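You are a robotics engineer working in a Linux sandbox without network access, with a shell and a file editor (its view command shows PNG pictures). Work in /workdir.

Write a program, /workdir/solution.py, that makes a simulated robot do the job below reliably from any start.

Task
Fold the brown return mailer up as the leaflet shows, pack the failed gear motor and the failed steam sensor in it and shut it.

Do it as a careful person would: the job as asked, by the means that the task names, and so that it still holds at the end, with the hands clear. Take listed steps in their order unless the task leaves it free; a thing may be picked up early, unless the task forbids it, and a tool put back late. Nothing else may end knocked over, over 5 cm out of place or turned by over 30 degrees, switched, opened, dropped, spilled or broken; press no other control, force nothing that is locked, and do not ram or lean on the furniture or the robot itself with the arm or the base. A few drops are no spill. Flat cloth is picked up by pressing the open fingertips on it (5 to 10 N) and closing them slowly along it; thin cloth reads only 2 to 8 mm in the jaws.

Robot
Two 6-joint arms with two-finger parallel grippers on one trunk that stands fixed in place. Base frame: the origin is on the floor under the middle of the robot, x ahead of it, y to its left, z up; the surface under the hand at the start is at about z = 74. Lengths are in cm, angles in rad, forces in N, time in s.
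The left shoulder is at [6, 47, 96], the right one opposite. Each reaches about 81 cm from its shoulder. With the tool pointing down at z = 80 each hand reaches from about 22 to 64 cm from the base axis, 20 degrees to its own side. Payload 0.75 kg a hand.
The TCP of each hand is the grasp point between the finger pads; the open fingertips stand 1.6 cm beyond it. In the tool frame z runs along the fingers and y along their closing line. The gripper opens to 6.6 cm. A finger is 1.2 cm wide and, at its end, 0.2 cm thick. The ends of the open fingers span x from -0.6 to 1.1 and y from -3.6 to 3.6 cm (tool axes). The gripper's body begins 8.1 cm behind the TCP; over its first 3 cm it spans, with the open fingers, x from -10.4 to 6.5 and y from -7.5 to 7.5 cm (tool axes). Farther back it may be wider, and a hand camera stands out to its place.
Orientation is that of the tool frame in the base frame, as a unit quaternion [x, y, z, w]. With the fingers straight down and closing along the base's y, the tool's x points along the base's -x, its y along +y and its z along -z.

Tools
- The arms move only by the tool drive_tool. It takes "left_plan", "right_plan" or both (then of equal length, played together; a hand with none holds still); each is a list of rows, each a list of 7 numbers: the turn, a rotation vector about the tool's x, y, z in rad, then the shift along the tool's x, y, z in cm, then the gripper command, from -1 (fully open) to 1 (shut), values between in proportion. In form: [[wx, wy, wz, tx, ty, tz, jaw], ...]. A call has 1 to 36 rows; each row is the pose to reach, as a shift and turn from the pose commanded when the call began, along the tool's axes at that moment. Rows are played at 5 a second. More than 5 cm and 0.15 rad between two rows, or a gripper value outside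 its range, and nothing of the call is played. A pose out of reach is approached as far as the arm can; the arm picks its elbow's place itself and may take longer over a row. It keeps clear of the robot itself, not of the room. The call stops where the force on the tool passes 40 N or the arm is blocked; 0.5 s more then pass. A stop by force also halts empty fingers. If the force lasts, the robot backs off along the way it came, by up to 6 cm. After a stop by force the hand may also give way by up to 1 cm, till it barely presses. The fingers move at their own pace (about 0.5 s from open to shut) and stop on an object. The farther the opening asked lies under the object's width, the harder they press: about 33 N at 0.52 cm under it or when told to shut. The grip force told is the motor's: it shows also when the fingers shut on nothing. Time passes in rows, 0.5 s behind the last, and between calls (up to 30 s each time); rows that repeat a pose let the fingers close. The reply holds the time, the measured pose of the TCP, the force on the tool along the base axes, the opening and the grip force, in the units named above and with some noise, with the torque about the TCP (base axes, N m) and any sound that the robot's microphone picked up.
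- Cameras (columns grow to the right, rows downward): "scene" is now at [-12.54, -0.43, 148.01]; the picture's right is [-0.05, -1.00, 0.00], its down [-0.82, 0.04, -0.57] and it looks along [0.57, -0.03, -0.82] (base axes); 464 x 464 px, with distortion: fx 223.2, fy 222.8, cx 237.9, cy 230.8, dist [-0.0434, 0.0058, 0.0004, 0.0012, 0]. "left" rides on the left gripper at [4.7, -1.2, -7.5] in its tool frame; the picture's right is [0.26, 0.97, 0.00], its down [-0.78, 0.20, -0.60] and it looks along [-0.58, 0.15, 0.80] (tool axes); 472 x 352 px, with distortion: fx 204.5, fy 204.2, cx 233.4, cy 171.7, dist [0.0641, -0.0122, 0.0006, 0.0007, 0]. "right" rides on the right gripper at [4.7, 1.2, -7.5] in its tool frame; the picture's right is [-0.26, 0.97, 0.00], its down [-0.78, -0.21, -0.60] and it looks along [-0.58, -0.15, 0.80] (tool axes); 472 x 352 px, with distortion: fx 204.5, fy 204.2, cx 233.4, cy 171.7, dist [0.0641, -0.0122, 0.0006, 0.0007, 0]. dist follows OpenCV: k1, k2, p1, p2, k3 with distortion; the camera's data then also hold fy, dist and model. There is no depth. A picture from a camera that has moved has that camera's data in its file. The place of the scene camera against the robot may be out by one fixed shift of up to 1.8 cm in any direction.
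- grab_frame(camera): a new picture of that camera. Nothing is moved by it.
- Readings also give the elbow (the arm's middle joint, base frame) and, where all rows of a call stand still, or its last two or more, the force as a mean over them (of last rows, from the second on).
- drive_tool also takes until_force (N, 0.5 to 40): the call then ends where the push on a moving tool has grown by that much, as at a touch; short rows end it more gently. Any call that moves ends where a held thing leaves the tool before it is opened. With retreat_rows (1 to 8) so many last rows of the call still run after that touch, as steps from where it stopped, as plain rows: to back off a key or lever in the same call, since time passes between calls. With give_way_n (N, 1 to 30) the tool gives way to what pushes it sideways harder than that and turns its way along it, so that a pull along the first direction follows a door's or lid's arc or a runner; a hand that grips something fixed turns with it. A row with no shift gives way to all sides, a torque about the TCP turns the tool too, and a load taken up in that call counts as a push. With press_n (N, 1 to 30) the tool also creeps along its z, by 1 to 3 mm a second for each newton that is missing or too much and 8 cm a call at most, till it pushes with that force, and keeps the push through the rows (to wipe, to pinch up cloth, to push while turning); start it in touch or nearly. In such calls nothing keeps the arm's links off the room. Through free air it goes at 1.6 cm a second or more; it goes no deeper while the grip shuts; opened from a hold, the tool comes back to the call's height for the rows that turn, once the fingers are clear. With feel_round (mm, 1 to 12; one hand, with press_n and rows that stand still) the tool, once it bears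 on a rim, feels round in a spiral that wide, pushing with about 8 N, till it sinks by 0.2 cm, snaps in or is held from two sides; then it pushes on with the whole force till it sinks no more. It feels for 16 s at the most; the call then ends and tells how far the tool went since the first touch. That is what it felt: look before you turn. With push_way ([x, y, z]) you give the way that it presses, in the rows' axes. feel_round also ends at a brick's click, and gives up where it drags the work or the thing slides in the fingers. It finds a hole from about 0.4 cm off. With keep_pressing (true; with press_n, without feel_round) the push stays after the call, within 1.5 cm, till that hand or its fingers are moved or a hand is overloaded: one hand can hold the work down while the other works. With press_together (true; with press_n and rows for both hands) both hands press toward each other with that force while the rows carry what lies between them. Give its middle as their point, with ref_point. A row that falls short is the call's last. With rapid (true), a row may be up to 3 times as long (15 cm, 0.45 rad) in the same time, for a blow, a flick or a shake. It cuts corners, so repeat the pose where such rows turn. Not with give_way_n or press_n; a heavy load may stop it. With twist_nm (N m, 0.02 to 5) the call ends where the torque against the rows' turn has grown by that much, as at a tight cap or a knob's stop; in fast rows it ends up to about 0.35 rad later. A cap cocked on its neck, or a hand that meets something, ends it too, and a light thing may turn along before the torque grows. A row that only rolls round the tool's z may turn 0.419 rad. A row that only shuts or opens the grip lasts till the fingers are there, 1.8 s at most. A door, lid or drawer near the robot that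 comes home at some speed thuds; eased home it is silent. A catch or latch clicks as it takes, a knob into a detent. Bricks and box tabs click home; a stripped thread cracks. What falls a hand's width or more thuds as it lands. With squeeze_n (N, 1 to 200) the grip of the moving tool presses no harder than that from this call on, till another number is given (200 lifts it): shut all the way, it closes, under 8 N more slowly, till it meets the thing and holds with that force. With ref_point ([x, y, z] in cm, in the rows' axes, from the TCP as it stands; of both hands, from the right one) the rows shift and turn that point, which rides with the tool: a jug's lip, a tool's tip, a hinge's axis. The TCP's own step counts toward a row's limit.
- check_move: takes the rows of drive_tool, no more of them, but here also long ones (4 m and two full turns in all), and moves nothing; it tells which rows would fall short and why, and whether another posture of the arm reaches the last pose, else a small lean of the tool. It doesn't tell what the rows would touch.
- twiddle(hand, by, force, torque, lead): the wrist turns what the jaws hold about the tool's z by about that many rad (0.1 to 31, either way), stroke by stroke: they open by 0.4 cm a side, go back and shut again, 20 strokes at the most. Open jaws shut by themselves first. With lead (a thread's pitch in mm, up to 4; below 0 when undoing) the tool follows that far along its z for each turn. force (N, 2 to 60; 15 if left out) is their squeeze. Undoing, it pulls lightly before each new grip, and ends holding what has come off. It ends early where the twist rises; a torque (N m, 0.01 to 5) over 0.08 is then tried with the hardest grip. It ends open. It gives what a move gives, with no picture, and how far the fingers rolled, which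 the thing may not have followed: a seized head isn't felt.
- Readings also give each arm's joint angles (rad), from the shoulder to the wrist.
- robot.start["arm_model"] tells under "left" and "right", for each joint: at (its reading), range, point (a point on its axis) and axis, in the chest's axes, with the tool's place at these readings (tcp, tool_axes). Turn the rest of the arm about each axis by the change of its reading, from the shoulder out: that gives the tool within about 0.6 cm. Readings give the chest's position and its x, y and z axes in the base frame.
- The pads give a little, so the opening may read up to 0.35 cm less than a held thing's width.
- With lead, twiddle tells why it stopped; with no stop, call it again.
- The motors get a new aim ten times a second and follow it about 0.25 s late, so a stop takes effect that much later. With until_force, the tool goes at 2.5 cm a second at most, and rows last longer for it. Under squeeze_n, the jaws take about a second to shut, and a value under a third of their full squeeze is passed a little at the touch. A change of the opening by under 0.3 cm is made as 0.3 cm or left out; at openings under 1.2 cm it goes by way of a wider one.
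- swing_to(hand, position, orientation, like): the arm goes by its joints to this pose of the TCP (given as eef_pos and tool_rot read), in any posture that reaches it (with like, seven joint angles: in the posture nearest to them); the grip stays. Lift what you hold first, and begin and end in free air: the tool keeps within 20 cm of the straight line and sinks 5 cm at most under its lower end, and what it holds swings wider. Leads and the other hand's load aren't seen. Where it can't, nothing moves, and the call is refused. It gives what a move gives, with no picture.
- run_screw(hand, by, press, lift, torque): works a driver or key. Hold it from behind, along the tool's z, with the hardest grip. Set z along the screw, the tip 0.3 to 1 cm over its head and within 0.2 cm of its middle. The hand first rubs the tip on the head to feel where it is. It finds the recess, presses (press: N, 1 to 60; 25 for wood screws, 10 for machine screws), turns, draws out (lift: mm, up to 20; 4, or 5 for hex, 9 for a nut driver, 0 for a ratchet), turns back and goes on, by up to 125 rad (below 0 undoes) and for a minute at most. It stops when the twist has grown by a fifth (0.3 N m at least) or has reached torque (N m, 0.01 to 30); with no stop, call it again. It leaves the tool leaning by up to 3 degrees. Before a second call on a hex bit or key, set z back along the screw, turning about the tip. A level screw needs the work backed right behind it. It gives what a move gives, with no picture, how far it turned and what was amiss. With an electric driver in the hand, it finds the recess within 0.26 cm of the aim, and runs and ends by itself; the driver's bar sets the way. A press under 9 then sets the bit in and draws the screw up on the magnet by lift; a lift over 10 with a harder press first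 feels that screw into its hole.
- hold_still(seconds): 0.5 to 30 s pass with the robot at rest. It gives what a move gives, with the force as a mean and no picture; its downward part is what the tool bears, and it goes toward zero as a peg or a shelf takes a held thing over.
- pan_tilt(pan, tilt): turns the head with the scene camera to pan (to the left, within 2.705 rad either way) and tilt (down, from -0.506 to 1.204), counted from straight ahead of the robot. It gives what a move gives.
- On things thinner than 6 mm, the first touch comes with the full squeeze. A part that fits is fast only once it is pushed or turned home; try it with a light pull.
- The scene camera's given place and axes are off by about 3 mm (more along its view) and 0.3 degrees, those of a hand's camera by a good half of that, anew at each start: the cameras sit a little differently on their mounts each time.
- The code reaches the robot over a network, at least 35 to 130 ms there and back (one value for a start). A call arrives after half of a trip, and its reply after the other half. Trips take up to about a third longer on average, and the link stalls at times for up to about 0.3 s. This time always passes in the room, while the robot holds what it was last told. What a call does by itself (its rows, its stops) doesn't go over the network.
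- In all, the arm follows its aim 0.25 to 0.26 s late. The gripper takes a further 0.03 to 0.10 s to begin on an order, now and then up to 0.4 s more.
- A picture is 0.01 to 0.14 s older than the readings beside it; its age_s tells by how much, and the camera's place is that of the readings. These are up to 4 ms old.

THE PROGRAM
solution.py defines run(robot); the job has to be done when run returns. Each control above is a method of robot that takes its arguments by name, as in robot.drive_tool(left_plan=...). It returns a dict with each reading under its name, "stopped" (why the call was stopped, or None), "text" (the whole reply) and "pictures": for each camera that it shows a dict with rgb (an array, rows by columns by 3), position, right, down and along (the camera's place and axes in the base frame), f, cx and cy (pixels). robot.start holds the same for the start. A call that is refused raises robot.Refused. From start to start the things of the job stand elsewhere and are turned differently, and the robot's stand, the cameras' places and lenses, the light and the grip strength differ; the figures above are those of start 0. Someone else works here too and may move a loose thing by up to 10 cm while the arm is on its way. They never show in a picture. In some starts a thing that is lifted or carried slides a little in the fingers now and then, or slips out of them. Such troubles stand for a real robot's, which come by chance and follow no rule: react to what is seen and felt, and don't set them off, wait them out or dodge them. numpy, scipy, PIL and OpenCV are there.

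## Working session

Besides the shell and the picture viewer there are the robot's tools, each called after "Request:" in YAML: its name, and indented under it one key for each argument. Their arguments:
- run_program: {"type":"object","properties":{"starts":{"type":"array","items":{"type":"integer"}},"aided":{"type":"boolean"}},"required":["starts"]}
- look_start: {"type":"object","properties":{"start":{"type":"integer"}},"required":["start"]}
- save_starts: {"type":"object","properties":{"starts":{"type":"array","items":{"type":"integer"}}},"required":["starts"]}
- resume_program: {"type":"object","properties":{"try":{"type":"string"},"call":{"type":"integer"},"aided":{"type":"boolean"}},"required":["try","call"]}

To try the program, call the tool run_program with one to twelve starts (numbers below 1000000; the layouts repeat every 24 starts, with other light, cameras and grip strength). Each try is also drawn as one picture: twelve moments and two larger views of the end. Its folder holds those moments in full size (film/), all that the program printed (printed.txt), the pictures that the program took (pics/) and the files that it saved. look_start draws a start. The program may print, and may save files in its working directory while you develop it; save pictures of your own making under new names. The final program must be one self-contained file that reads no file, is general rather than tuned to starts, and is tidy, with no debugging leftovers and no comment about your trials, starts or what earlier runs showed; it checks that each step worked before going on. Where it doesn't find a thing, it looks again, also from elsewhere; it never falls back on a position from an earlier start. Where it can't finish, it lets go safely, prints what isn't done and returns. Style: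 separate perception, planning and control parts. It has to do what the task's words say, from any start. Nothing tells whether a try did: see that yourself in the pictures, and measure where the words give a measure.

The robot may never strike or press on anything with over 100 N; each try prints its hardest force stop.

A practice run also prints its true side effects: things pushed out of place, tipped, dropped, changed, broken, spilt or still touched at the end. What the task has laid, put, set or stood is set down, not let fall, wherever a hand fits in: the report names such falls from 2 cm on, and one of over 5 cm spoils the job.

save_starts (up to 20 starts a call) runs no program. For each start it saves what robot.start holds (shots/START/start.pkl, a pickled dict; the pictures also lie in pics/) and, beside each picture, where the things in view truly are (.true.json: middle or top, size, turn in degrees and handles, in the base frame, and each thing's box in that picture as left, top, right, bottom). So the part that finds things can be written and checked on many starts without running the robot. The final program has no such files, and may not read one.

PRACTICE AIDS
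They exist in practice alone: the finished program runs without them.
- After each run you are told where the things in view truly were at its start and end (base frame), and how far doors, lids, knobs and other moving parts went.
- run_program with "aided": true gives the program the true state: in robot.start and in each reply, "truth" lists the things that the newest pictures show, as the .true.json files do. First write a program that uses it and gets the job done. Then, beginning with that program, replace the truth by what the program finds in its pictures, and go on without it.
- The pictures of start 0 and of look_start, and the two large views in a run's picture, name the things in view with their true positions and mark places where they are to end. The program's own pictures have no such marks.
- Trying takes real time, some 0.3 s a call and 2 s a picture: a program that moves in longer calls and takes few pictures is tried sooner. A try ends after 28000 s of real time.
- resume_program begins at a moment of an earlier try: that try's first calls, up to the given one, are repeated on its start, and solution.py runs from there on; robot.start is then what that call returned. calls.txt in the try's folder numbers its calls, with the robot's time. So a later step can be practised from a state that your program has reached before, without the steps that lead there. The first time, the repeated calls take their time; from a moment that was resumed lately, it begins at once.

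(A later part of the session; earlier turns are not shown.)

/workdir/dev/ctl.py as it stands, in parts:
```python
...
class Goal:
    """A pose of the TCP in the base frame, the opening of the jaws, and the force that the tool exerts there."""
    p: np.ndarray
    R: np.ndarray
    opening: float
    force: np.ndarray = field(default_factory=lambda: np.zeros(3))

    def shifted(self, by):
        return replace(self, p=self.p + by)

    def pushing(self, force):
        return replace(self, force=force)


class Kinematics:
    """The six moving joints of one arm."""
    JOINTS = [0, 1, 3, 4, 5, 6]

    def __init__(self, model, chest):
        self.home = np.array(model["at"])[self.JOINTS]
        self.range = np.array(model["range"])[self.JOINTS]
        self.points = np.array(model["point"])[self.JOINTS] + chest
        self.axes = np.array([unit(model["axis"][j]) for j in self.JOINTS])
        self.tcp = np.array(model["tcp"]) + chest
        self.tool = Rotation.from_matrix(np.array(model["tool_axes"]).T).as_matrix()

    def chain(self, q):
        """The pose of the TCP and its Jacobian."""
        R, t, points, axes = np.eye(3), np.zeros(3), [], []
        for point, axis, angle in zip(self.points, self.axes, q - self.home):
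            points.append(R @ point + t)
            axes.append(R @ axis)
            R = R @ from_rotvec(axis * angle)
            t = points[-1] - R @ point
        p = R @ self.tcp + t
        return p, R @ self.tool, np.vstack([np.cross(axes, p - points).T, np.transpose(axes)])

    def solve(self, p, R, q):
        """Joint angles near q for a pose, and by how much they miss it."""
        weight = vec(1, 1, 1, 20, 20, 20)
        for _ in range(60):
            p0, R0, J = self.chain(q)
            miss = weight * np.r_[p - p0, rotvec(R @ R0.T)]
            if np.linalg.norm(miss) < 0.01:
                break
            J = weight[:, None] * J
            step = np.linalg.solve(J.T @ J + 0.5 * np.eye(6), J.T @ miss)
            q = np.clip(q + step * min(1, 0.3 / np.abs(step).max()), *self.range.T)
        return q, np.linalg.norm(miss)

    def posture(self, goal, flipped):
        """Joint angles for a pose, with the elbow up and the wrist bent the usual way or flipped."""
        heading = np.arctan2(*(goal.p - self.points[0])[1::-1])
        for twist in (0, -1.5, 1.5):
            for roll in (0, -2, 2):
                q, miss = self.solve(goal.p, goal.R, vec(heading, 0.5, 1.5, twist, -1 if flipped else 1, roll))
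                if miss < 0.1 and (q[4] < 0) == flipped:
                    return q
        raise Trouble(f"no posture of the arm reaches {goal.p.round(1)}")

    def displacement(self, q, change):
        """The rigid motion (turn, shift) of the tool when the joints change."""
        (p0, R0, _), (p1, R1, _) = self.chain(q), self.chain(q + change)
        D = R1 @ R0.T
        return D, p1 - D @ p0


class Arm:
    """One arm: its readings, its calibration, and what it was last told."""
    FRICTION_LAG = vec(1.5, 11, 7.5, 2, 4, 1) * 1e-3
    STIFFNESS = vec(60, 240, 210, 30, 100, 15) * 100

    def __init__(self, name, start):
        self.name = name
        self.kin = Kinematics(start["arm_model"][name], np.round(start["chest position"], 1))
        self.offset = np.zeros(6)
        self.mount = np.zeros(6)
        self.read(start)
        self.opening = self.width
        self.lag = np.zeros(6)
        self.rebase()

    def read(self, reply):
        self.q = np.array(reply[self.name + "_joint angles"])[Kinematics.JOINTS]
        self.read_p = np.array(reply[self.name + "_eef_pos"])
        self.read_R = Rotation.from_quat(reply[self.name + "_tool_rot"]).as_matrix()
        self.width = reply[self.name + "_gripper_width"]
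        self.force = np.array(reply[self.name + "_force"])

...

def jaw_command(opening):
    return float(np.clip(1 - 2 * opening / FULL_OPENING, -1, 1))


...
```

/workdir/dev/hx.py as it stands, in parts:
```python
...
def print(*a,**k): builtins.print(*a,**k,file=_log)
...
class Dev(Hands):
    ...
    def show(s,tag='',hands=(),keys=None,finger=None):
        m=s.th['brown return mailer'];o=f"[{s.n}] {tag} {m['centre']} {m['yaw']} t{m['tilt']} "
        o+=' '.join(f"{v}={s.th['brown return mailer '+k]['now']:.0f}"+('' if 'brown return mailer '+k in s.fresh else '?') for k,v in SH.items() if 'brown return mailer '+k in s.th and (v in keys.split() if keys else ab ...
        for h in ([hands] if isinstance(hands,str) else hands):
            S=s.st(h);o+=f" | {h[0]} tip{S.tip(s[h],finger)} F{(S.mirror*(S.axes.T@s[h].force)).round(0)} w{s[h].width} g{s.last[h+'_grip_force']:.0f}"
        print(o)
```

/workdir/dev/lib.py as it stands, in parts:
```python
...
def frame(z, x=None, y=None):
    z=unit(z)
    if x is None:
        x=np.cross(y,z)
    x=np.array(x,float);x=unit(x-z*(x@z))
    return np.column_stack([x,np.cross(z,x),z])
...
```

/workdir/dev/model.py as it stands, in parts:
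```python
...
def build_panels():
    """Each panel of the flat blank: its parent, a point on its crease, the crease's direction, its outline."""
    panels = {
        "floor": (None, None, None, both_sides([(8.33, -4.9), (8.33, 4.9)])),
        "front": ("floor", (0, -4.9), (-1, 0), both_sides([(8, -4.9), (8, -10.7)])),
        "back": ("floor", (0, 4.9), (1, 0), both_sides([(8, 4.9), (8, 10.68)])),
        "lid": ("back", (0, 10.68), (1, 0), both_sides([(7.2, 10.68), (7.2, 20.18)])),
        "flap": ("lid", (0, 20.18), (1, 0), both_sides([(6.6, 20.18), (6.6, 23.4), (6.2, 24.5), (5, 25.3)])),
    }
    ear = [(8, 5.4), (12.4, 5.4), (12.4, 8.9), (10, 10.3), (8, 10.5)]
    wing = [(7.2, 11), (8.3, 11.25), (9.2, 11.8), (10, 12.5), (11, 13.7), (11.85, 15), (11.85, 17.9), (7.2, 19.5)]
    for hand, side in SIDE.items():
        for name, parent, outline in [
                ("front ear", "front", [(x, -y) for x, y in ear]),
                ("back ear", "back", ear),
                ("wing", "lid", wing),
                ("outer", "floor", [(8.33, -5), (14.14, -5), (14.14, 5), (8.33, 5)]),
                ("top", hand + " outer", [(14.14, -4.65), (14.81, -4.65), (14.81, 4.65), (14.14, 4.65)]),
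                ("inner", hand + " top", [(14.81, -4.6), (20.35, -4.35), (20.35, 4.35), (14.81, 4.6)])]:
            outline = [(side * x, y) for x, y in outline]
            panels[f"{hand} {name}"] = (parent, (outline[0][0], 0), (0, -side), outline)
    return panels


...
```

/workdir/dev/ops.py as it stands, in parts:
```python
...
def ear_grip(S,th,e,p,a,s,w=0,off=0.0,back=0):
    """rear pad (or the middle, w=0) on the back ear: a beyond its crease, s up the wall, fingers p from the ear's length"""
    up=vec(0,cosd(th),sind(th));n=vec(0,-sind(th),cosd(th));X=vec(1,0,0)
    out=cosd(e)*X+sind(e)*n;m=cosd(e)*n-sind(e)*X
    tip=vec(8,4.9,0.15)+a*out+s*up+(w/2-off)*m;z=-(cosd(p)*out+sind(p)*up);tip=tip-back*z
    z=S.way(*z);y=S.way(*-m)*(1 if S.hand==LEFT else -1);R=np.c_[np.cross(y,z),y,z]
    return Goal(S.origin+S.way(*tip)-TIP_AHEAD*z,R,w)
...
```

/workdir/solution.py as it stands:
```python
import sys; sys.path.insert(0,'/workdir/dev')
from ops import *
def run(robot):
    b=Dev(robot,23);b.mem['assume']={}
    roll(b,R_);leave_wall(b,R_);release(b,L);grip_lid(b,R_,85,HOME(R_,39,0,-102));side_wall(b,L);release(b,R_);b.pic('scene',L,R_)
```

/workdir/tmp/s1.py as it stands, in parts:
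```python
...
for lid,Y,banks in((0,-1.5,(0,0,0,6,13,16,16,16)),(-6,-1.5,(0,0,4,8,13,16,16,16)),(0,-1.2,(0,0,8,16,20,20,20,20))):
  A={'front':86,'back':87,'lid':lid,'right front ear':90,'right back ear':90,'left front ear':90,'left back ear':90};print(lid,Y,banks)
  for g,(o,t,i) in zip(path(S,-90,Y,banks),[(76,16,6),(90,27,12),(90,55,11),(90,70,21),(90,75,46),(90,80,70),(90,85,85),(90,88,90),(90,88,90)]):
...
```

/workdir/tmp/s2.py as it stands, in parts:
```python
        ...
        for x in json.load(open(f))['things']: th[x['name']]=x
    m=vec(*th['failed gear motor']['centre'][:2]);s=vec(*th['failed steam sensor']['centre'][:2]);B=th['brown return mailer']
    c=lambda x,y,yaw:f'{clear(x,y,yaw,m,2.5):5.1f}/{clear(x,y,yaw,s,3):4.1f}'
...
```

View /workdir/tmp/a.png

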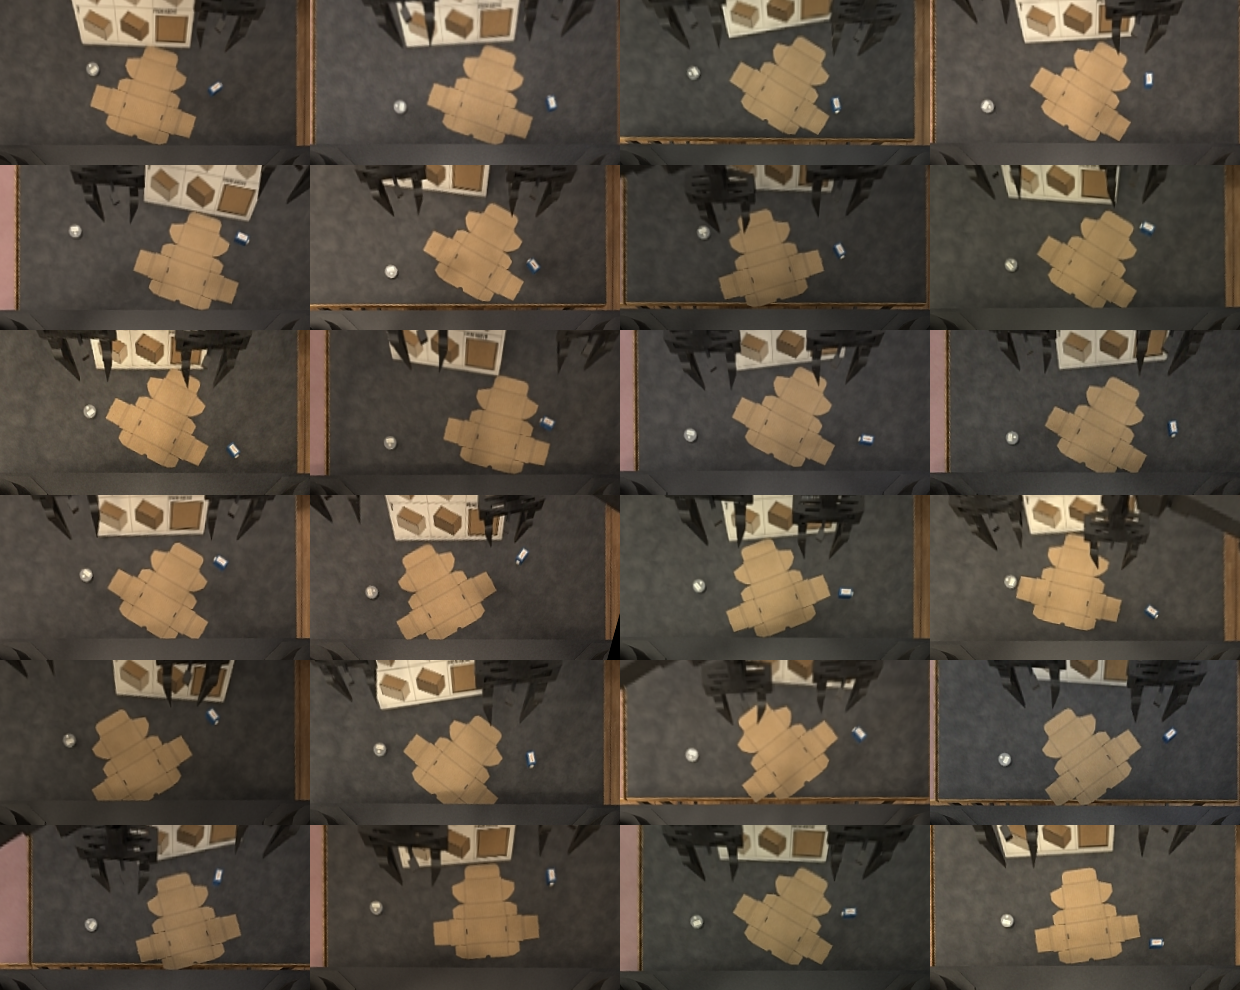

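```bash
mkdir -p /workdir/src; cd /workdir/src
cat > a_base.py <<'E'
"""Folds the return mailer up, packs the failed gear motor and steam sensor in it, and shuts it.

The parts of this file: geometry, models of the mailer and the robot, perception, planning, control, and the job.
Lengths are in cm and forces in N; angles are in degrees unless they are joint angles or rotation vectors.
"""
from dataclasses import dataclass, field, replace

import cv2
import numpy as np
from scipy.spatial.transform import Rotation

LEFT, RIGHT = "left", "right"
SIDE = {LEFT: -1, RIGHT: 1}
OTHER = {LEFT: RIGHT, RIGHT: LEFT}
FULL_OPENING = 6.6
TIP_AHEAD = 1.6
TABLE = 74.0
UP = np.array([0.0, 0.0, 1.0])
DOWN = -UP


class Trouble(Exception):
    """An attempt at a step has failed."""


# ---------------------------------------------------------------------------------------------------------------------
# Geometry
# ---------------------------------------------------------------------------------------------------------------------

def vec(*values):
    return np.array(values, float)


def unit(v):
    return np.asarray(v, float) / np.linalg.norm(v, axis=-1, keepdims=True)


def sind(degrees):
    return np.sin(np.radians(degrees))


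def cosd(degrees):
    return np.cos(np.radians(degrees))


def wrapped(degrees, period=360):
    return (degrees + period / 2) % period - period / 2


def cross_matrix(v):
    return np.array([[0, -v[2], v[1]], [v[2], 0, -v[0]], [-v[1], v[0], 0]])


def from_rotvec(v):
    angle = np.linalg.norm(v)
    if angle < 1e-12:
        return np.eye(3)
    k = cross_matrix(v / angle)
    return np.eye(3) + np.sin(angle) * k + (1 - np.cos(angle)) * k @ k


def rotvec(matrix):
    return Rotation.from_matrix(matrix).as_rotvec()


def turn(axis, degrees):
    return from_rotvec(unit(axis) * np.radians(degrees))


def corners(*spans):
    return np.array([(x, y, z) for x in spans[0] for y in spans[1] for z in spans[2]], float)


@dataclass
class Goal:
    """A pose of the TCP in the base frame, the opening of the jaws, and the force that the tool exerts there."""
    p: np.ndarray
    R: np.ndarray
    opening: float
    force: np.ndarray = field(default_factory=lambda: np.zeros(3))

    def shifted(self, by):
        return replace(self, p=self.p + by)

    def backed(self, by):
        return self.shifted(-by * self.R[:, 2])

    def opened(self, opening):
        return replace(self, opening=opening)

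    def pushing(self, force):
        return replace(self, force=force)

    @property
    def tip(self):
        return self.p + TIP_AHEAD * self.R[:, 2]


def between(a, b, share):
    return Goal(a.p + (b.p - a.p) * share, a.R @ from_rotvec(rotvec(a.R.T @ b.R) * share),
                a.opening + (b.opening - a.opening) * share, a.force + (b.force - a.force) * share)
E
cat > b_model.py <<'E'
from a_base import *  #dev


# ---------------------------------------------------------------------------------------------------------------------
# Models. The mailer's frame has its origin under the middle of the floor panel, X to the right and Y towards the lid.
# ---------------------------------------------------------------------------------------------------------------------

CARD = 0.3
MID = CARD / 2


def both_sides(half):
    return [(-x, y) for x, y in half[::-1]] + half


def build_panels():
    """Each panel of the flat blank: its parent, a point on its crease, the crease's direction, its outline."""
    panels = {
        "floor": (None, None, None, both_sides([(8.33, -4.9), (8.33, 4.9)])),
        "front": ("floor", (0, -4.9), (-1, 0), both_sides([(8, -4.9), (8, -10.7)])),
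        "back": ("floor", (0, 4.9), (1, 0), both_sides([(8, 4.9), (8, 10.68)])),
        "lid": ("back", (0, 10.68), (1, 0), both_sides([(7.2, 10.68), (7.2, 20.18)])),
        "flap": ("lid", (0, 20.18), (1, 0), both_sides([(6.6, 20.18), (6.6, 23.4), (6.2, 24.5), (5, 25.3)])),
    }
    ear = [(8, 5.4), (12.4, 5.4), (12.4, 8.9), (10, 10.3), (8, 10.5)]
    wing = [(7.2, 11), (8.3, 11.25), (9.2, 11.8), (10, 12.5), (11, 13.7), (11.85, 15), (11.85, 17.9), (7.2, 19.5)]
    for hand, side in SIDE.items():
        for name, parent, outline in [
                ("front ear", "front", [(x, -y) for x, y in ear]),
                ("back ear", "back", ear),
                ("wing", "lid", wing),
                ("outer", "floor", [(8.33, -5), (14.14, -5), (14.14, 5), (8.33, 5)]),
                ("top", hand + " outer", [(14.14, -4.65), (14.81, -4.65), (14.81, 4.65), (14.14, 4.65)]),
                ("inner", hand + " top", [(14.81, -4.6), (20.35, -4.35), (20.35, 4.35), (14.81, 4.6)])]:
            outline = [(side * x, y) for x, y in outline]
            panels[f"{hand} {name}"] = (parent, (outline[0][0], 0), (0, -side), outline)
    return panels


PANELS = build_panels()
CREASES = list(PANELS)[1:]


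@dataclass
class Mailer:
    """The pose of the floor panel, and how far each crease is folded."""
    origin: np.ndarray
    axes: np.ndarray
    angles: dict = field(default_factory=lambda: dict.fromkeys(CREASES, 0.0))

    @property
    def heading(self):
        """By how much the lid's direction is turned to the left from straight ahead."""
        return wrapped(np.degrees(np.arctan2(self.axes[1, 0], self.axes[0, 0])) + 90)

    def placed(self, x, y, heading):
        return replace(self, origin=vec(x, y, TABLE), axes=turn(UP, heading - 90))

    def levelled(self):
        return self.placed(*self.origin[:2], self.heading)

    def folded(self, changes):
        return replace(self, angles={**self.angles, **changes})

    def frames(self):
        """The motion (turn, shift) that takes each panel from the flat blank to its place in the base frame."""
        frames = {"floor": (self.axes, self.origin)}
        for name in CREASES:
            parent, point, direction, _ = PANELS[name]
            R0, t0 = frames[parent]
            R = R0 @ from_rotvec(vec(*direction, 0) * np.radians(self.angles[name]))
            frames[name] = (R, t0 + (R0 - R) @ vec(*point, MID))
        return frames


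@dataclass(frozen=True)
class Part:
    """A thing to pack; the hand is the one on its side, and the place is its X in the box on that side."""
    name: str
    length: float
    width: float
    height: float
    blue: bool
    hand: str
    place: float


PARTS = [Part("gear motor", 4.9, 4.9, 1.9, False, LEFT, 2.0), Part("steam sensor", 5.4, 2.8, 1.8, True, RIGHT, 3.1)]

FINGER = np.vstack([corners((-0.6, 1.1), (0, 0.25), [1.6]), corners((-2.7, 3.2), (0, 2.8), (-4.7, -7.5))])
HAND_BODY = [corners((-2.3, 2.5), (-7.7, 7.7), (-10.2, -7.5)), corners((4, 6.5), (-2, 2), (-9.3, -7)),
             corners((-10.8, 2), (-2.2, 2.2), (-14, -9.8)), corners((-2.8, 2.8), (-2.8, 2.8), (-23, -10))]


def finger_hulls(pose):
    return [pose.p + ((FINGER + (0, pose.opening / 2, 0)) * (1, side, 1)) @ pose.R.T for side in (-1, 1)]


def body_hulls(pose):
    return [pose.p + block @ pose.R.T for block in HAND_BODY]


class Kinematics:
    """The six moving joints of one arm."""
    JOINTS = [0, 1, 3, 4, 5, 6]

    def __init__(self, model, chest):
        self.home = np.array(model["at"])[self.JOINTS]
        self.range = np.array(model["range"])[self.JOINTS]
        self.points = np.array(model["point"])[self.JOINTS] + chest
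        self.axes = np.array([unit(model["axis"][j]) for j in self.JOINTS])
        self.tcp = np.array(model["tcp"]) + chest
        self.tool = Rotation.from_matrix(np.array(model["tool_axes"]).T).as_matrix()

    def joints(self, q):
        """A point on each joint's axis, the axes, and the pose of the TCP."""
        R, t, points, axes = np.eye(3), np.zeros(3), [], []
        for point, axis, angle in zip(self.points, self.axes, q - self.home):
            points.append(R @ point + t)
            axes.append(R @ axis)
            R = R @ from_rotvec(axis * angle)
            t = points[-1] - R @ point
        return np.array(points), np.array(axes), R @ self.tcp + t, R @ self.tool

    def chain(self, q):
        """The pose of the TCP and its Jacobian."""
        points, axes, p, R = self.joints(q)
        return p, R, np.vstack([np.cross(axes, p - points).T, axes.T])

    def link_hulls(self, q):
        points, block = self.joints(q)[0], corners(*[(-4, 4)] * 3)
        return [np.vstack([points[a] + block, points[b] + block]) for a, b in ((1, 2), (2, 3), (3, 4))]

    def solve(self, p, R, q):
        """Joint angles near q for a pose, and by how much they miss it."""
        weight = vec(1, 1, 1, 20, 20, 20)
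        for _ in range(60):
            p0, R0, J = self.chain(q)
            miss = weight * np.r_[p - p0, rotvec(R @ R0.T)]
            if np.linalg.norm(miss) < 0.01:
                break
            J = weight[:, None] * J
            step = np.linalg.solve(J.T @ J + 0.5 * np.eye(6), J.T @ miss)
            q = np.clip(q + step * min(1, 0.3 / np.abs(step).max()), *self.range.T)
        return q, np.linalg.norm(miss)

    def posture(self, goal, flipped):
        """Joint angles for a pose, with the elbow up and the wrist bent the usual way or flipped."""
        heading = np.arctan2(*(goal.p - self.points[0])[1::-1])
        for twist in (0, -1.5, 1.5):
            for roll in (0, -2, 2):
                q, miss = self.solve(goal.p, goal.R, vec(heading, 0.5, 1.5, twist, -1 if flipped else 1, roll))
                if miss < 0.1 and (q[4] < 0) == flipped:
                    return q
        raise Trouble(f"no posture of the arm reaches {goal.p.round(1)}")

    def displacement(self, q, change):
        """The rigid motion (turn, shift) of the tool when the joints change."""
        (p0, R0), (p1, R1) = self.joints(q)[2:], self.joints(q + change)[2:]
        D = R1 @ R0.T
        return D, p1 - D @ p0
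E
cat > c_see.py <<'E'
from b_model import *  #dev


# ---------------------------------------------------------------------------------------------------------------------
# Perception
# ---------------------------------------------------------------------------------------------------------------------

CAMERA_ERRORS = {
    "scene": vec(1, 1, 1, 0.005, 0.005, 0.005),
    LEFT: vec(*[0.03] * 6, *[0.15] * 3, *[0.003] * 3),
    RIGHT: vec(*[0.03] * 6, *[0.15] * 3, *[0.003] * 3),
}


class Outline:
    """Points round every panel of the flat blank, with the edge's direction and the creases that carry each point."""

    def __init__(self):
        points, tangents, self.slices = [], [], {}
        for name, panel in PANELS.items():
            first, outline = len(points), np.c_[panel[3], np.zeros(len(panel[3]))]
            for a, b in zip(outline, np.roll(outline, -1, axis=0)):
                count = int(np.linalg.norm(b - a) / 0.5) + 1
                points += list(np.linspace(a, b, count, endpoint=False))
                tangents += [unit(b - a) * (k > 0) for k in range(count)]
            self.slices[name] = slice(first, len(points))
        self.points, self.tangents = np.array(points), np.array(tangents)
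        x, y = self.points[:, 0], self.points[:, 1]
        notch, tabs = (abs(x) < 1.3) & (y < -10.5), (abs(x) > 20) & (abs(y) < 1.2)
        self.straight = self.tangents.any(axis=1) & ~notch & ~tabs
        self.carried = np.zeros((len(points), len(CREASES)), bool)
        for name, part in self.slices.items():
            while name != "floor":
                self.carried[part, CREASES.index(name)] = True
                name = PANELS[name][0]

    def place(self, frames):
        """The points on the card's two faces, and the tangents, in the base frame."""
        faces, tangents = np.zeros((2, *self.points.shape)), np.zeros_like(self.points)
        for name, part in self.slices.items():
            R, t = frames[name]
            faces[0, part] = self.points[part] @ R.T + t
            faces[1, part] = faces[0, part] + CARD * R[:, 2]
            tangents[part] = self.tangents[part] @ R.T
        return faces, tangents


OUTLINE = Outline()


def sample(image, pixels):
    """Values of an image at a 2-D array of pixel positions; 0 outside the image."""
    return cv2.remap(image, pixels.astype(np.float32), None, cv2.INTER_LINEAR)


class View:
    """A picture with the true pose of its camera, and which pixels show card, the background or the robot."""

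    def __init__(self, camera, picture, arms, errors):
        self.camera = camera
        self.focal, self.centre = vec(picture["f"], picture["fy"]), vec(picture["cx"], picture["cy"])
        self.distortion = vec(*picture["dist"])
        self.given = (vec(*picture["position"]), np.column_stack([picture[k] for k in ("right", "down", "along")]))
        self.carrier = (arms[camera].kin, arms[camera].q) if camera in arms else None
        self.place(errors[camera])

        rgb = cv2.GaussianBlur(np.float32(picture["rgb"]), (0, 0), 0.7) + 2
        self.shape = rgb.shape[:2]
        self.light, blue = rgb[..., :2].mean(axis=2), rgb[..., 2]
        grey = np.percentile((self.light / blue)[self.light > 25], 30)
        self.warmth = np.log(self.light / (grey * blue))
        self.brown = self.light - grey * blue

        hulls = []
        for name, arm in arms.items():
            pose = arm.pose().opened(arm.width)
            hulls += finger_hulls(pose) + ([] if name == camera else body_hulls(pose) + arm.kin.link_hulls(arm.q))
        margin = np.ones((5, 5) if camera == "scene" else (11, 11))
        self.clear = 1 - cv2.dilate(self.fill([self.project(hull) for hull in hulls]), margin)
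        self.card = self.clear * np.clip((self.warmth - 0.17) / 0.08, -1, 1)

    def place(self, error, wobble=np.zeros(6)):
        """Sets the pose from the camera's fixed errors and this picture's own; notes how it depends on the first."""
        position, axes = self.given
        R, self.by_error = np.eye(3), np.eye(6)
        if self.carrier:
            kin, q = self.carrier
            D, t = kin.displacement(q, error[:6])
            position, axes = D @ position + t, D @ axes
            p, R, J = kin.chain(q + error[:6])
            J[:3] -= cross_matrix(position - p) @ J[3:]
            self.by_error = np.hstack([J, np.kron(np.eye(2), R)])
        self.position = position + R @ error[-6:-3] + wobble[:3]
        self.axes = from_rotvec(R @ error[-3:] + wobble[3:]) @ axes

    def project(self, points):
        """Pixel positions; points behind the camera land far outside the picture."""
        local = (points - self.position) @ self.axes
        flat = local[..., :2] / np.maximum(local[..., 2:], 0.3)
        k1, k2, p1, p2, _ = self.distortion
        x, y = np.moveaxis(np.clip(flat, -1.5, 1.5), -1, 0)
        r = np.minimum(x * x + y * y, 2.5)
        skew = np.stack([2 * p1 * x * y + p2 * (r + 2 * x * x), p1 * (r + 2 * y * y) + 2 * p2 * x * y], axis=-1)
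        return self.centre + self.focal * (flat * (1 + k1 * r + k2 * r * r)[..., None] + skew)

    def on_plane(self, pixels, height):
        """The points at this height that the pixels show."""
        matrix = np.array([[self.focal[0], 0, self.centre[0]], [0, self.focal[1], self.centre[1]], [0, 0, 1]])
        flat = cv2.undistortPoints(np.float64(pixels).reshape(-1, 1, 2), matrix, self.distortion).reshape(-1, 2)
        rays = np.c_[flat, np.ones(len(flat))] @ self.axes.T
        return self.position + rays * (height - self.position[2]) / rays[:, 2:]

    def fill(self, groups, zoom=1):
        """A mask of the convex hulls of groups of pixel positions."""
        mask = np.zeros(np.multiply(self.shape, zoom), np.uint8)
        for pixels in groups:
            fixed = np.round(np.clip(pixels.reshape(-1, 2), -9000, 9000) * zoom * 16).astype(np.int32)
            cv2.fillConvexPoly(mask, cv2.convexHull(fixed), 1, shift=4)
        return mask.astype(np.float32)

    def silhouette(self, faces, zoom=1):
        pixels = self.project(faces)
        return self.fill([pixels[:, part] for part in OUTLINE.slices.values()], zoom)

    def rim(self, faces, tangents):
        """The outline points that lie in plain sight on the silhouette: their indices, places, pixels and normals."""
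        pixels = self.project(faces)
        along = self.project(faces[0] + 0.05 * tangents) - pixels[0]
        normals = unit(along[:, ::-1] * (1, -1) + 1e-9)
        for part in OUTLINE.slices.values():
            outward = pixels[0, part] - pixels[0, part].mean(axis=0)
            normals[part] *= np.sign((normals[part] * outward).sum(axis=1, keepdims=True))
        outer = ((pixels * normals).sum(axis=2).argmax(axis=0), np.arange(len(normals)))
        points, pixels = faces[outer], pixels[outer]
        probes = pixels[:, None] + normals[:, None] * vec(-2, 1.2, 2.2, 3.2)[:, None]
        covered = sample(self.silhouette(faces, zoom=2), 2 * probes) > 0.5
        good = OUTLINE.straight & covered[:, 0] & ~covered[:, 1:].any(axis=1)
        good &= (sample(self.clear, probes) > 0.99).all(axis=1) & ((points - self.position) @ self.axes[:, 2] > 4)
        good &= np.linalg.norm(along, axis=1) > 0.02
        return np.flatnonzero(good), points[good], pixels[good], normals[good]

    def edge_offsets(self, pixels, normals, radius):
        """How far out along each normal the card ends, and whether such an end was found."""
        steps = np.arange(-radius - 3, radius + 3.01, 0.5)
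        probes = pixels[:, None] + normals[:, None] * steps[:, None]
        sums = np.cumsum(sample(self.card, probes), axis=1)
        contrast = (sums[:, 5:-7] - sums[:, :-12] - sums[:, 11:-1] + sums[:, 6:-6]) / 5
        best = (contrast - 0.5 * abs(steps[6:-6]) / radius).argmax(axis=1)
        rows, window = np.arange(len(best))[:, None], best[:, None] + 6 + np.arange(-4, 5)
        brown = sample(self.brown, probes)
        drop = np.maximum(brown[rows, window - 1] - brown[rows, window + 1], 1e-3) ** 3
        return (drop * steps[window]).sum(axis=1) / drop.sum(axis=1), contrast[rows[:, 0], best] > 1.2

    def sensitivity(self, points, normals):
        """Pixels along each normal for each cm that the point moves along the base axes."""
        local = (points - self.position) @ self.axes
        across = normals * self.focal / local[:, 2:]
        return np.c_[across, -(across * local[:, :2]).sum(axis=1) / local[:, 2]] @ self.axes.T


def doubt(shift=1.0, heading=5.0, lift=0.03, tilt=0.2, creases=None):
    """Standard deviations for a fit: the floor's shift and turn, then the creases' angles."""
    angles = {**dict.fromkeys(CREASES, 1.0), **(creases or {})}
    return np.r_[shift, shift, lift, np.radians([tilt, tilt, heading, *angles.values()])]


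def adjusted(mailer, change):
    angles = {name: mailer.angles[name] + np.degrees(by) for name, by in zip(CREASES, change[6:])}
    return Mailer(mailer.origin + change[:3], from_rotvec(change[3:6]) @ mailer.axes, angles)


def fit(views, expected, spread, errors, start=None, reaches=(1.5, 1.0, 0.7, 0.5, 0.4), calibrate=False):
    """Fits the mailer's silhouette to the views, searching so many cm round it in turn; to calibrate, the errors too.

    Returns the mailer, the share of the silhouette that agrees with the pictures, and the standard deviations left.
    """
    blocks = {"mailer": spread}
    for view in views:
        blocks[view] = np.repeat((0.03, 0.0003) if view.camera == "scene" else (0.08, 0.003), 3)
    if calibrate:
        blocks.update(CAMERA_ERRORS)
    ends = np.cumsum([len(block) for block in blocks.values()])
    slots = {key: slice(end - len(block), end) for (key, block), end in zip(blocks.items(), ends)}
    stiffness, x = np.concatenate(list(blocks.values())) ** -2.0, np.zeros(ends[-1])
    if start:
        x[slots["mailer"]] = np.r_[start.origin - expected.origin, rotvec(start.axes @ expected.axes.T),
                                   np.radians([start.angles[name] - expected.angles[name] for name in CREASES])]

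    for reach in reaches:
        mailer = adjusted(expected, x[slots["mailer"]])
        frames = mailer.frames()
        faces, tangents = OUTLINE.place(frames)
        hinges = np.array([frames[name][0] @ vec(*PANELS[name][2], 0) for name in CREASES])
        pivots = np.array([frames[name][0] @ vec(*PANELS[name][1], MID) + frames[name][1] for name in CREASES])
        rows, misses, noises, count = [np.zeros((0, len(x)))], [[]], [[]], 1
        for view in views:
            view.place(x[slots[view.camera]] if calibrate else errors[view.camera], x[slots[view]])
            index, points, pixels, normals = view.rim(faces, tangents)
            if not len(index):
                continue
            g = view.sensitivity(points, normals)
            scale = np.linalg.norm(g, axis=1)
            offsets, found = view.edge_offsets(pixels, normals, int(np.clip(reach * np.median(scale), 2, 40)))
            row = np.zeros((len(index), len(x)))
            by_crease = np.cross(points, g) @ hinges.T - g @ np.cross(hinges, pivots).T
            row[:, slots["mailer"]] = np.c_[g, np.cross(points - mailer.origin, g), by_crease * OUTLINE.carried[index]]
            row[:, slots[view]] = -np.c_[g, np.cross(points - view.position, g)]
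            if calibrate:
                row[:, slots[view.camera]] = row[:, slots[view]] @ view.by_error
            rows.append((row / scale[:, None])[found])
            misses.append((offsets / scale)[found])
            noises.append(np.hypot(0.25 / scale, 0.06)[found])
            count += len(index)
        J, miss, noise = np.vstack(rows), np.concatenate(misses), np.concatenate(noises)
        step = np.zeros(len(x))
        for width in vec(1, 0.7, 0.5, 0.4) * reach:
            weight = 0.2 / noise ** 2 / (1 + ((miss - J @ step) / np.hypot(width, noise)) ** 2) ** 2
            information = J.T @ (J * weight[:, None]) + np.diag(stiffness)
            step = np.linalg.solve(information, J.T @ (weight * miss) - stiffness * x)
        x += step

    if calibrate:
        errors.update({camera: x[slots[camera]] for camera in CAMERA_ERRORS})
    agreement = np.count_nonzero(abs(miss - J @ step) < 3 * noise) / count
    left = np.sqrt(np.diag(np.linalg.inv(information)))[slots["mailer"]]
    return adjusted(expected, x[slots["mailer"]]), agreement, left


def search_place(view, mailer, reach, turns):
    """The place on the table, up to so many cm and these turns away, where the mailer best covers the card seen."""
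    def best_shift(guess, radius):
        mask = view.silhouette(OUTLINE.place(guess.frames())[0])
        template = 2 * mask - cv2.dilate(mask, np.ones((7, 7)))
        x, y, w, h = cv2.boundingRect(np.uint8(template != 0))
        if min(w, h) < 10:
            return -1, guess
        area = np.pad(view.card, radius)[y:y + h + 2 * radius, x:x + w + 2 * radius]
        scores = cv2.matchTemplate(area, template[y:y + h, x:x + w], cv2.TM_CCORR) / abs(template).sum()
        _, score, _, at = cv2.minMaxLoc(scores)
        origin = view.on_plane(view.project(guess.origin) + at - radius, TABLE)[0]
        return score, guess.placed(*origin[:2], guess.heading)

    radius = int(reach * view.focal[0] / np.linalg.norm(mailer.origin - view.position))
    rough = [best_shift(mailer.placed(*mailer.origin[:2], mailer.heading + by), radius)[1] for by in turns]
    return max((best_shift(guess, 6) for guess in rough), key=lambda found: found[0])[1]


def search_angles(views, mailer, options):
    """Of several sets of crease angles, the one with which the mailer best covers the card seen."""
    def cover(guess):
        faces = OUTLINE.place(guess.frames())[0]
        return sum((view.silhouette(faces) * view.card).sum() * ((view.position - guess.origin) ** 2).sum()
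                   for view in views)

    return max((mailer.folded(angles) for angles in options), key=cover)


def find_part(view, part, near, reach):
    """The middle of a part that lies within reach of a point, and the heading of its length; None if it is not seen."""
    cell = 0.25 if view.camera == "scene" else 0.1
    steps = np.arange(-reach - 6, reach + 6, cell)
    grid = np.stack(np.meshgrid(near[0] + steps, near[1] + steps, [TABLE + part.height / 2], indexing="ij"), axis=-1)
    grid = grid[:, :, 0]
    clear, light, warmth = (sample(image, view.project(grid)) for image in (view.clear, view.light, view.warmth))
    clear = clear > 0.99
    plain = clear & (abs(warmth) < 0.12)
    if np.count_nonzero(plain) < 100:
        return None
    pale = (light > 1.45 * np.percentile(light[plain], 40)) & (warmth < 0.12)
    blue = warmth < -0.3
    disc = cv2.getStructuringElement(cv2.MORPH_ELLIPSE, (int(0.7 / cell) | 1,) * 2)
    mask = cv2.morphologyEx(np.uint8((pale | blue) & clear), cv2.MORPH_CLOSE, disc)
    mask = cv2.morphologyEx(mask, cv2.MORPH_OPEN, disc)
    found = []
    for contour in cv2.findContours(mask, cv2.RETR_EXTERNAL, cv2.CHAIN_APPROX_NONE)[0]:
        blob = cv2.fillConvexPoly(np.zeros_like(mask), cv2.convexHull(contour), 1)
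        inside = blob > 0
        points = grid[inside]
        spreads, ways = np.linalg.eigh(np.cov(points[:, :2].T))
        width, length = 3.7 * np.sqrt(spreads)
        middle = points.mean(axis=0)
        distance = np.linalg.norm(middle[:2] - near[:2])
        if (-0.7 < width - part.width < 2.0 and -0.9 < length - part.length < 2.2 and distance < reach
                and (blue[inside].mean() > 0.15) == part.blue and clear[cv2.dilate(blob, np.ones((3, 3))) > 0].all()):
            found.append((distance, middle, np.degrees(np.arctan2(ways[1, 1], ways[0, 1]))))
    return min(found, key=lambda candidate: candidate[0])[1:] if found else None
E
sed -i 's/by_crease = np.cross(points, g) @ hinges.T - g @ np.cross(hinges, pivots).T/by_crease = np.cross(points, g) @ hinges.T - g @ np.cross(hinges, pivots).T/' c_see.py
python - <<'E'
import re
s=open('/workdir/dev/ctl.py').read()
print(s[s.index('class Arm:'):s.index('def jaw_command')][:200])
E
```

```text
class Arm:
    """One arm: its readings, its calibration, and what it was last told."""
    FRICTION_LAG = vec(1.5, 11, 7.5, 2, 4, 1) * 1e-3
    STIFFNESS = vec(60, 240, 210, 30, 100, 15) * 100

    d
```

```bash
cd /workdir; for r in 062 063 064; do echo "== $r"; tail -n +3 runs/${r}_*/solution.py; cut -c1-250 runs/${r}_*/log.txt | sed -E 's/(lfe|rfe|lbe|rbe|lo|lt|li|ro|rt|ri)=[0-9?-]+ //g' | tail -32; done
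```

```text
== 062
def run(robot):
    b=Dev(robot,23);b.mem['assume']={}
    leave_wall(b,R_);release_lid(b,L);b.pic('scene');b.show('two sides')
    if hx.DRY:b.mem['assume']={'lid':0}
    pack(b,L,'failed gear motor',2.0,4.9);pack(b,R_,'failed steam sensor',3.1,2.8);b.pic('scene');b.show('packed')
    grip_lid(b,L,88);b.move({L:b.mem['grip'].pushing(DN*8)})
    wing(b,R_);b.move({R_:b.mem['grip'].pushing(DN*8)});release_lid(b,L)
    wing(b,L);unwing(b,L);b.pic('scene');b.show('wings')
    flap(b,L);unwing(b,R_);b.pic('scene');shut(b,L);b.pic('scene')
[277] grip [34.2, -1.1, 74.1] -91.0 t0 F=89 B=89 | l tip[5.47 5.03 6.83] F[ 3. -4.  1.] w0.18 g33
[280] upright [34.1, -1.0, 74.2] -91.0 t0 F=89 B=89 | l tip[5.41 5.12 6.81] F[-3.  5.  0.] w0.18 g33
[283] wing [34.1, -1.0, 74.1] -91.0 t0 F=89 B=90 L=-2 | r tip[10.2   7.16  9.58] F[-1.  0. -4.] w6.59 g0
[284] wing 45 [34.0, -0.9, 74.2] -92.0 t0 F=89? B=90 L=-2 rw=33 | r tip[9.85 3.7  9.55] F[-1.  8. -5.] w6.59 g0
[285] wing 90 [34.0, -0.9, 74.2] -92.0 t0 F=89? B=90 L=-2 rw=94 | r tip[7.16 2.1  9.78] F[ 5. -5.  2.] w6.59 g0
[286] wing 125 [34.0, -0.9, 74.2] -92.0 t0 F=89? B=90 L=-2 rw=132 | r tip[5.61 2.99 9.88] F[ 5. -5.  4.] w4.51 g1
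[287] pinch [34.2, -1.0, 74.2] -91.0 t0 F=89? B=90 L=-2 rw=146 | r tip[4.61 4.27 9.71] F[ 3. -2.  2.] w2.41 g0
[288] pinch [34.2, -0.9, 74.2] -91.0 t0 F=89? B=90 L=-2 rw=162 | r tip[4.56 4.49 9.67] F[ 4. -6.  3.] w1.18 g0
[289] pinch [34.1, -0.9, 74.2] -91.0 t0 F=89? B=90 L=-2 rw=172 | r tip[4.53 4.76 9.64] F[ 3. -6.  3.] w0.55 g31
[291] unloaded [34.1, -0.9, 74.1] -91.0 t0 F=89? B=90 L=-2 rw=172 | l tip[5.42 4.95 6.82] F[-6.  4.  5.] w0.18 g33
[292] released [34.1, -0.9, 74.2] -91.0 t0 F=89 B=90 rw=172 | l tip[20.59 -0.08 14.9 ] F[-0.  0. -5.] w6.59 g0
[293] wing [34.1, -0.9, 74.2] -91.0 t0 F=89? B=90 rw=172 | l tip[10.24  7.06  9.78] F[ 4. -5.  3.] w6.59 g0
[294] wing 45 [34.1, -0.9, 74.2] -91.0 t0 F=89? B=90 lw=39 rw=172 | l tip[9.74 3.36 9.49] F[ 1.  8. -5.] w6.55 g0
[295] wing 90 [34.1, -0.9, 74.2] -91.0 t0 F=89? B=90 lw=94 rw=172 | l tip[7.13 1.7  9.83] F[ 5. -4. -0.] w6.59 g0
[296] wing 125 [34.1, -0.9, 74.2] -91.0 t0 F=89? B=90 lw=128 rw=172 | l tip[5.42 2.57 9.99] F[ 6. -5.  3.] w4.51 g1
[297] pinch [34.3, -0.8, 74.2] -93.0 t0 F=89? B=90 lw=142 rw=172 | l tip[4.74 4.05 9.82] F[ 4. -3.  3.] w2.41 g1
[298] pinch [34.2, -0.8, 74.2] -92.0 t0 F=89? B=90 lw=160 rw=172 | l tip[4.64 4.54 9.68] F[ 4. -7.  3.] w1.33 g0
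[299] pinch [34.2, -0.8, 74.2] -92.0 t0 F=89? B=90 lw=172 rw=172 | l tip[4.63 4.7  9.67] F[ 4. -5.  2.] w0.55 g32
[300] unwing [34.2, -0.8, 74.2] -92.0 t0 F=90 B=90 lw=85 rw=172 | l tip[20.06 -0.11 15.94] F[ 3. -3. -2.] w6.59 g0
[301] wings [34.2, -0.8, 74.2] -92.0 t0 F=90 B=90 lw=85 rw=172
[302] flap [34.2, -0.8, 74.2] -92.0 t0 F=90 B=90 lw=85 rw=172 | l tip[-0.06  7.76 18.5 ] F[-7.  8.  1.] w6.59 g0
[303] flap 45 [34.2, -0.8, 74.3] -92.0 t2 F=90 B=90 L=11 T=15 lw=85 rw=172 | l tip[ 0.1  3.4 17.3] F[-7. 12.  3.] w6.55 g0
[304] flap 90 [34.3, -0.8, 74.3] -91.0 t2 F=90 B=90 L=16 T=12 lw=85 rw=172 | l tip[ 0.45  3.01 15.66] F[-1.  5.  6.] w6.55 g0
[305] flap 125 [34.3, -0.8, 74.1] -91.0 t0 F=90 B=90 L=13 T=10 lw=85 rw=172 | l tip[ 1.04  4.14 13.95] F[-2.  4.  6.] w4.14 g0
[306] straddle [34.3, -0.8, 74.1] -91.0 t0 F=90 B=91 L=10 T=6 lw=85 rw=172 | l tip[ 0.91  4.27 13.2 ] F[ 9. -4.  1.] w2.26 g0
[307] unwing [34.2, -0.8, 74.5] -91.0 t4 F=90? B=91 L=9 T=3 lw=85 rw=103 | r tip[20.42 -0.08 15.53] F[ 3. -4. -2.] w6.44 g0
[309] shut 15 [34.2, -0.8, 74.7] -91.0 t7 F=90 B=91 L=24 T=2 lw=85 rw=103 | l tip[ 0.45  1.62 12.04] F[-8.  8.  1.] w2.29 g0
[310] shut 30 [34.2, -0.8, 74.8] -91.0 t8 F=90 B=91 L=47 T=2 lw=88 rw=103 | l tip[ 0.46 -0.28 10.7 ] F[-7.  7. -0.] w2.55 g0
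[311] shut 45 [34.2, -0.8, 74.6] -91.0 t5 F=90 B=91 L=66 T=2 lw=88 rw=103 | l tip[ 0.65 -1.43  9.22] F[-5.  5. -1.] w2.55 g0
[312] shut 57 [34.2, -0.8, 74.1] -91.0 t0 F=90 B=91 L=82 T=2 lw=89 rw=103 | l tip[ 0.52 -2.68  7.53] F[1. 1. 3.] w3.07 g0
[313] shut 65 [34.2, -0.8, 74.1] -91.0 t0 F=90 B=91 L=88 T=2 lw=89 rw=103 | l tip[ 0.55 -2.99  6.7 ] F[ 2. -1.  8.] w3.44 g0
[314] shut 72 [34.2, -0.8, 74.1] -91.0 t0 F=90 B=91 L=89 lw=89 rw=103 | l tip[ 0.37 -2.82  6.69] F[10. -3. 20.] w3.81 g0
== 063
def run(robot):
    b=Dev(robot,23);b.mem['assume']={}
    wing(b,R_);b.move({R_:b.mem['grip'].pushing(DN*8)});release_lid(b,L);g=b.mem['grip']
    wing(b,L);b.wait(15);unwing(b,L);b.pic('scene');b.show('wings');b.mem['grip']=g
    flap(b,L);unwing(b,R_);b.pic('scene');shut(b,L,3.2);b.pic('scene')
snap (422.6, (38.58, 5.67, 81.11), (33.26, -21.9, 91.12)) (422.6, (38.59, 5.67, 81.09), (33.25, -21.9, 91.13)) 281
[283] wing [34.1, -1.0, 74.1] -91.0 t0 F=89 B=90 L=-2 | r tip[10.26  7.29 10.98] F[-0. -1. -2.] w6.55 g0
[284] wing [34.1, -0.9, 74.2] -92.0 t0 F=89? B=90 L=-2 rw=131 | r tip[ 5.79  3.27 11.4 ] F[ 7. -5.  3.] w4.51 g1
[285] pinch [34.2, -0.9, 74.2] -91.0 t0 F=89? B=90 L=-2 rw=172 | r tip[ 4.65  4.93 11.19] F[ 6. -8.  6.] w0.52 g34
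[287] unloaded [34.2, -0.9, 74.2] -91.0 t0 F=89? B=90 L=-1 rw=172 | l tip[5.5  4.95 6.8 ] F[-1. -3.  9.] w0.18 g33
[288] released [34.2, -0.9, 74.2] -91.0 t0 F=89 B=89 rw=172 | l tip[20.5  -0.44 14.91] F[-1.  0. -5.] w6.59 g0
[289] wing [34.2, -0.8, 74.2] -91.0 t1 F=89? B=89 rw=172 | l tip[ 9.97  7.17 11.4 ] F[ 3. -6.  3.] w6.59 g0
[290] wing [34.4, -0.7, 74.2] -92.0 t0 F=89? B=89? lw=129 rw=172 | l tip[ 5.42  2.9  11.51] F[ 5. -5.  4.] w4.48 g0
[291] pinch [34.5, -0.7, 74.2] -93.0 t1 F=89? B=89? L=2 lw=172 rw=172 | l tip[ 4.76  4.98 11.41] F[ 7. -7.  5.] w0.55 g22
[293] unwing [34.6, -0.8, 74.2] -93.0 t1 F=90 B=90 L=2 lw=103 rw=172 | l tip[19.87 -0.4  15.89] F[ 3. -4. -1.] w6.59 g0
[294] wings [34.6, -0.8, 74.2] -93.0 t1 F=90 B=90 L=2 lw=103 rw=172
[296] flap [34.6, -0.8, 74.2] -93.0 t1 F=90 B=90 L=1 lw=103 rw=172 | l tip[-0.02  7.06 19.43] F[-10.  13.   2.] w6.59 g0
[297] flap 30 [34.7, -0.7, 74.3] -93.0 t2 F=90 B=90 L=7 T=33 lw=103 rw=172 | l tip[ 0.19  2.61 19.01] F[-9. 16.  1.] w6.51 g0 | r tip[ 4.69  4.44 11.1 ] F[ 5. -8. 14.] w0.52 g33
[298] flap 60 [34.7, -0.7, 74.4] -93.0 t3 F=90 B=90 L=7 T=68 lw=103 rw=172 | l tip[ 0.26  0.99 17.41] F[-6. 10.  0.] w6.55 g0 | r tip[ 4.67  4.51 11.08] F[ 4. -6. 12.] w0.52 g33
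[299] flap 90 [34.7, -0.7, 74.4] -93.0 t3 F=90 B=90 L=6 T=96 lw=103 rw=172 | l tip[ 0.25  0.82 15.45] F[ 7. -6.  4.] w6.59 g0 | r tip[ 4.69  4.6  11.1 ] F[ 1. -1. 10.] w0.52 g33
[300] flap 125 [35.0, -0.6, 74.4] -95.0 t3 F=90 B=90 L=5 T=116 lw=103 rw=172 | l tip[ 0.02  1.82 14.38] F[ 2. -4. 16.] w4.33 g5 | r tip[ 4.72  4.65 11.08] F[-3.  6. 10.] w0.48 g33
[301] straddle [35.4, -0.5, 74.4] -97.0 t3 F=90 B=90 L=6 T=116 lw=103 rw=172 | l tip[ 0.04  2.51 14.68] F[ 9. -6.  5.] w2.7 g17
[302] unwing [35.9, -0.4, 74.2] -101.0 t0 F=90 B=90 L=6 T=116 lw=103 rw=109 | r tip[20.34  0.48 15.67] F[ 4. -4. -0.] w6.47 g0
[304] shut 15 [36.6, -0.5, 74.1] -102.0 t0 F=90 B=90 L=20 T=116 lw=103 rw=107 | l tip[-0.41 -0.3  13.46] F[-5.  4.  8.] w2.77 g15
[305] shut 30 [36.6, -0.5, 74.1] -102.0 t0 F=90 B=90 L=34 T=116 lw=103 rw=107 | l tip[-0.37 -1.99 11.96] F[-4.  2.  5.] w2.77 g7
[306] shut 45 [36.9, -0.6, 74.1] -102.0 t0 F=90 B=90 L=52 T=112 lw=103 rw=103 | l tip[-0.34 -3.63  9.7 ] F[-4.  5.  0.] w2.85 g2
[307] shut 57 [36.9, -0.6, 74.1] -102.0 t0 F=89 B=91 L=61 T=106 lw=103 rw=103 | l tip[-0.24 -4.39  8.28] F[-3.  1.  4.] w3.11 g2
[308] shut 65 [36.9, -0.6, 74.1] -102.0 t0 F=89 B=91 L=65 T=105 lw=103 rw=103 | l tip[-0.19 -4.75  7.28] F[-2. -1.  5.] w3.74 g1
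[309] shut 72 [36.9, -0.6, 74.1] -102.0 t0 F=89 B=91 L=74 T=102 lw=103 rw=103 | l tip[-0.09 -5.22  6.04] F[-1. -2.  4.] w4.14 g0
== 064
def run(robot):
    b=Dev(robot,23);b.mem['assume']={};h=L;S=b.st(h);fr=(0,-1,0);re=(0,1,0)
    b[h].rebase();p=b[h].pose();t=S.tip(b[h],re);b.show('begin',h,finger=re)
    att=(0,60,0,20)
    b.move({h:S(t,att,6.6,re).shifted(UP*0.0)},step=0.5);b.show('open',h,finger=re)
    att=(0,60,0,5)
    for z in (7.2,6.8,6.5,6.2,5.9,5.5):
        go(b,{h:S((0,t[1],z),att,6.6,re)},step=0.3);b.show(f'z {z}',h,finger=re)
    for z in (6.3,6.8,7.5,10):
        go(b,{h:S((0,t[1],z),att,6.6,re)},step=0.5);b.show(f'z {z}',h,finger=re)
    b.move({h:park(b,h)});b.pic('scene');b.show('end');b.wait(10);b.pic('scene');b.show('end')
snap (493.6, (32.5, 0.7, 82.13), (32.3, -20.99, 91.34)) (493.6, (32.52, 0.71, 82.11), (32.29, -20.98, 91.33)) 309
[309] begin [36.9, -0.6, 74.1] -102.0 t0 F=89 B=91 L=74 T=102 lw=103 rw=103 | l tip[-0.15 -1.72  8.24] F[ 1. -2.  4.] w4.14 g0
[310] open [36.9, -0.6, 74.1] -102.0 t0 F=89 B=91 L=75 T=101 lw=103 rw=103 | l tip[ 0.24 -1.2   8.  ] F[ 0.  2. -1.] w6.59 g0
[311] z 7.2 [36.9, -0.6, 74.1] -102.0 t0 F=89 B=91 L=82 T=97 lw=103 rw=103 | l tip[ 0.14 -1.4   7.36] F[ 4. -4.  4.] w6.59 g1
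[312] z 6.8 [36.9, -0.6, 74.1] -102.0 t0 F=89 B=91 L=86 T=94 lw=103 rw=103 | l tip[ 0.08 -1.37  6.97] F[ 1. -2.  5.] w6.59 g0
[313] z 6.5 [36.9, -0.6, 74.1] -102.0 t0 F=89 B=91 L=89 T=91 lw=103 rw=103 | l tip[ 0.05 -1.35  6.6 ] F[ 1. -1.  5.] w6.59 g0
[314] z 6.2 [36.9, -0.6, 74.1] -102.0 t0 F=89 B=91 L=91 T=89 lw=103 rw=103 | l tip[ 0.06 -1.37  6.44] F[-0.  0.  4.] w6.59 g1
[315] z 5.9 [36.9, -0.6, 74.1] -102.0 t0 F=89 B=91 L=92 T=88 lw=103 rw=103 | l tip[ 0.06 -1.37  6.32] F[ 1. -2.  9.] w6.55 g0
[316] z 5.5 [36.9, -0.6, 74.1] -102.0 t0 F=89 B=91 L=92 T=88 lw=103 rw=103 | l tip[-0.01 -1.28  6.29] F[ 6. -4. 16.] w6.51 g0
[317] z 6.3 [36.9, -0.7, 74.1] -102.0 t0 F=89 B=91 L=92 T=88 lw=103 rw=103 | l tip[ 0.14 -1.43  6.31] F[-4.  4. -2.] w6.59 g0
[318] z 6.8 [36.9, -0.6, 74.1] -102.0 t0 F=89 B=91 L=92 T=88 lw=103 rw=103 | l tip[ 0.24 -1.64  6.33] F[-2.  1. -4.] w6.59 g0
[319] z 7.5 [36.9, -0.6, 74.1] -102.0 t0 F=89 B=91 L=92 T=88 lw=103 rw=103 | l tip[ 0.24 -1.7   6.91] F[-1.  1. -4.] w6.59 g0
[320] z 10 [36.9, -0.6, 74.1] -102.0 t0 F=89 B=91 L=92 T=88 lw=103 rw=103 | l tip[ 0.23 -1.79  9.4 ] F[-1.  0. -5.] w6.59 g0
[322] end [36.9, -0.6, 74.1] -102.0 t0 F=89 B=91? L=92 T=88 lw=103 rw=103
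[324] end [36.9, -0.6, 74.1] -102.0 t0 F=89 B=91? L=92 T=88 lw=103 rw=103
```

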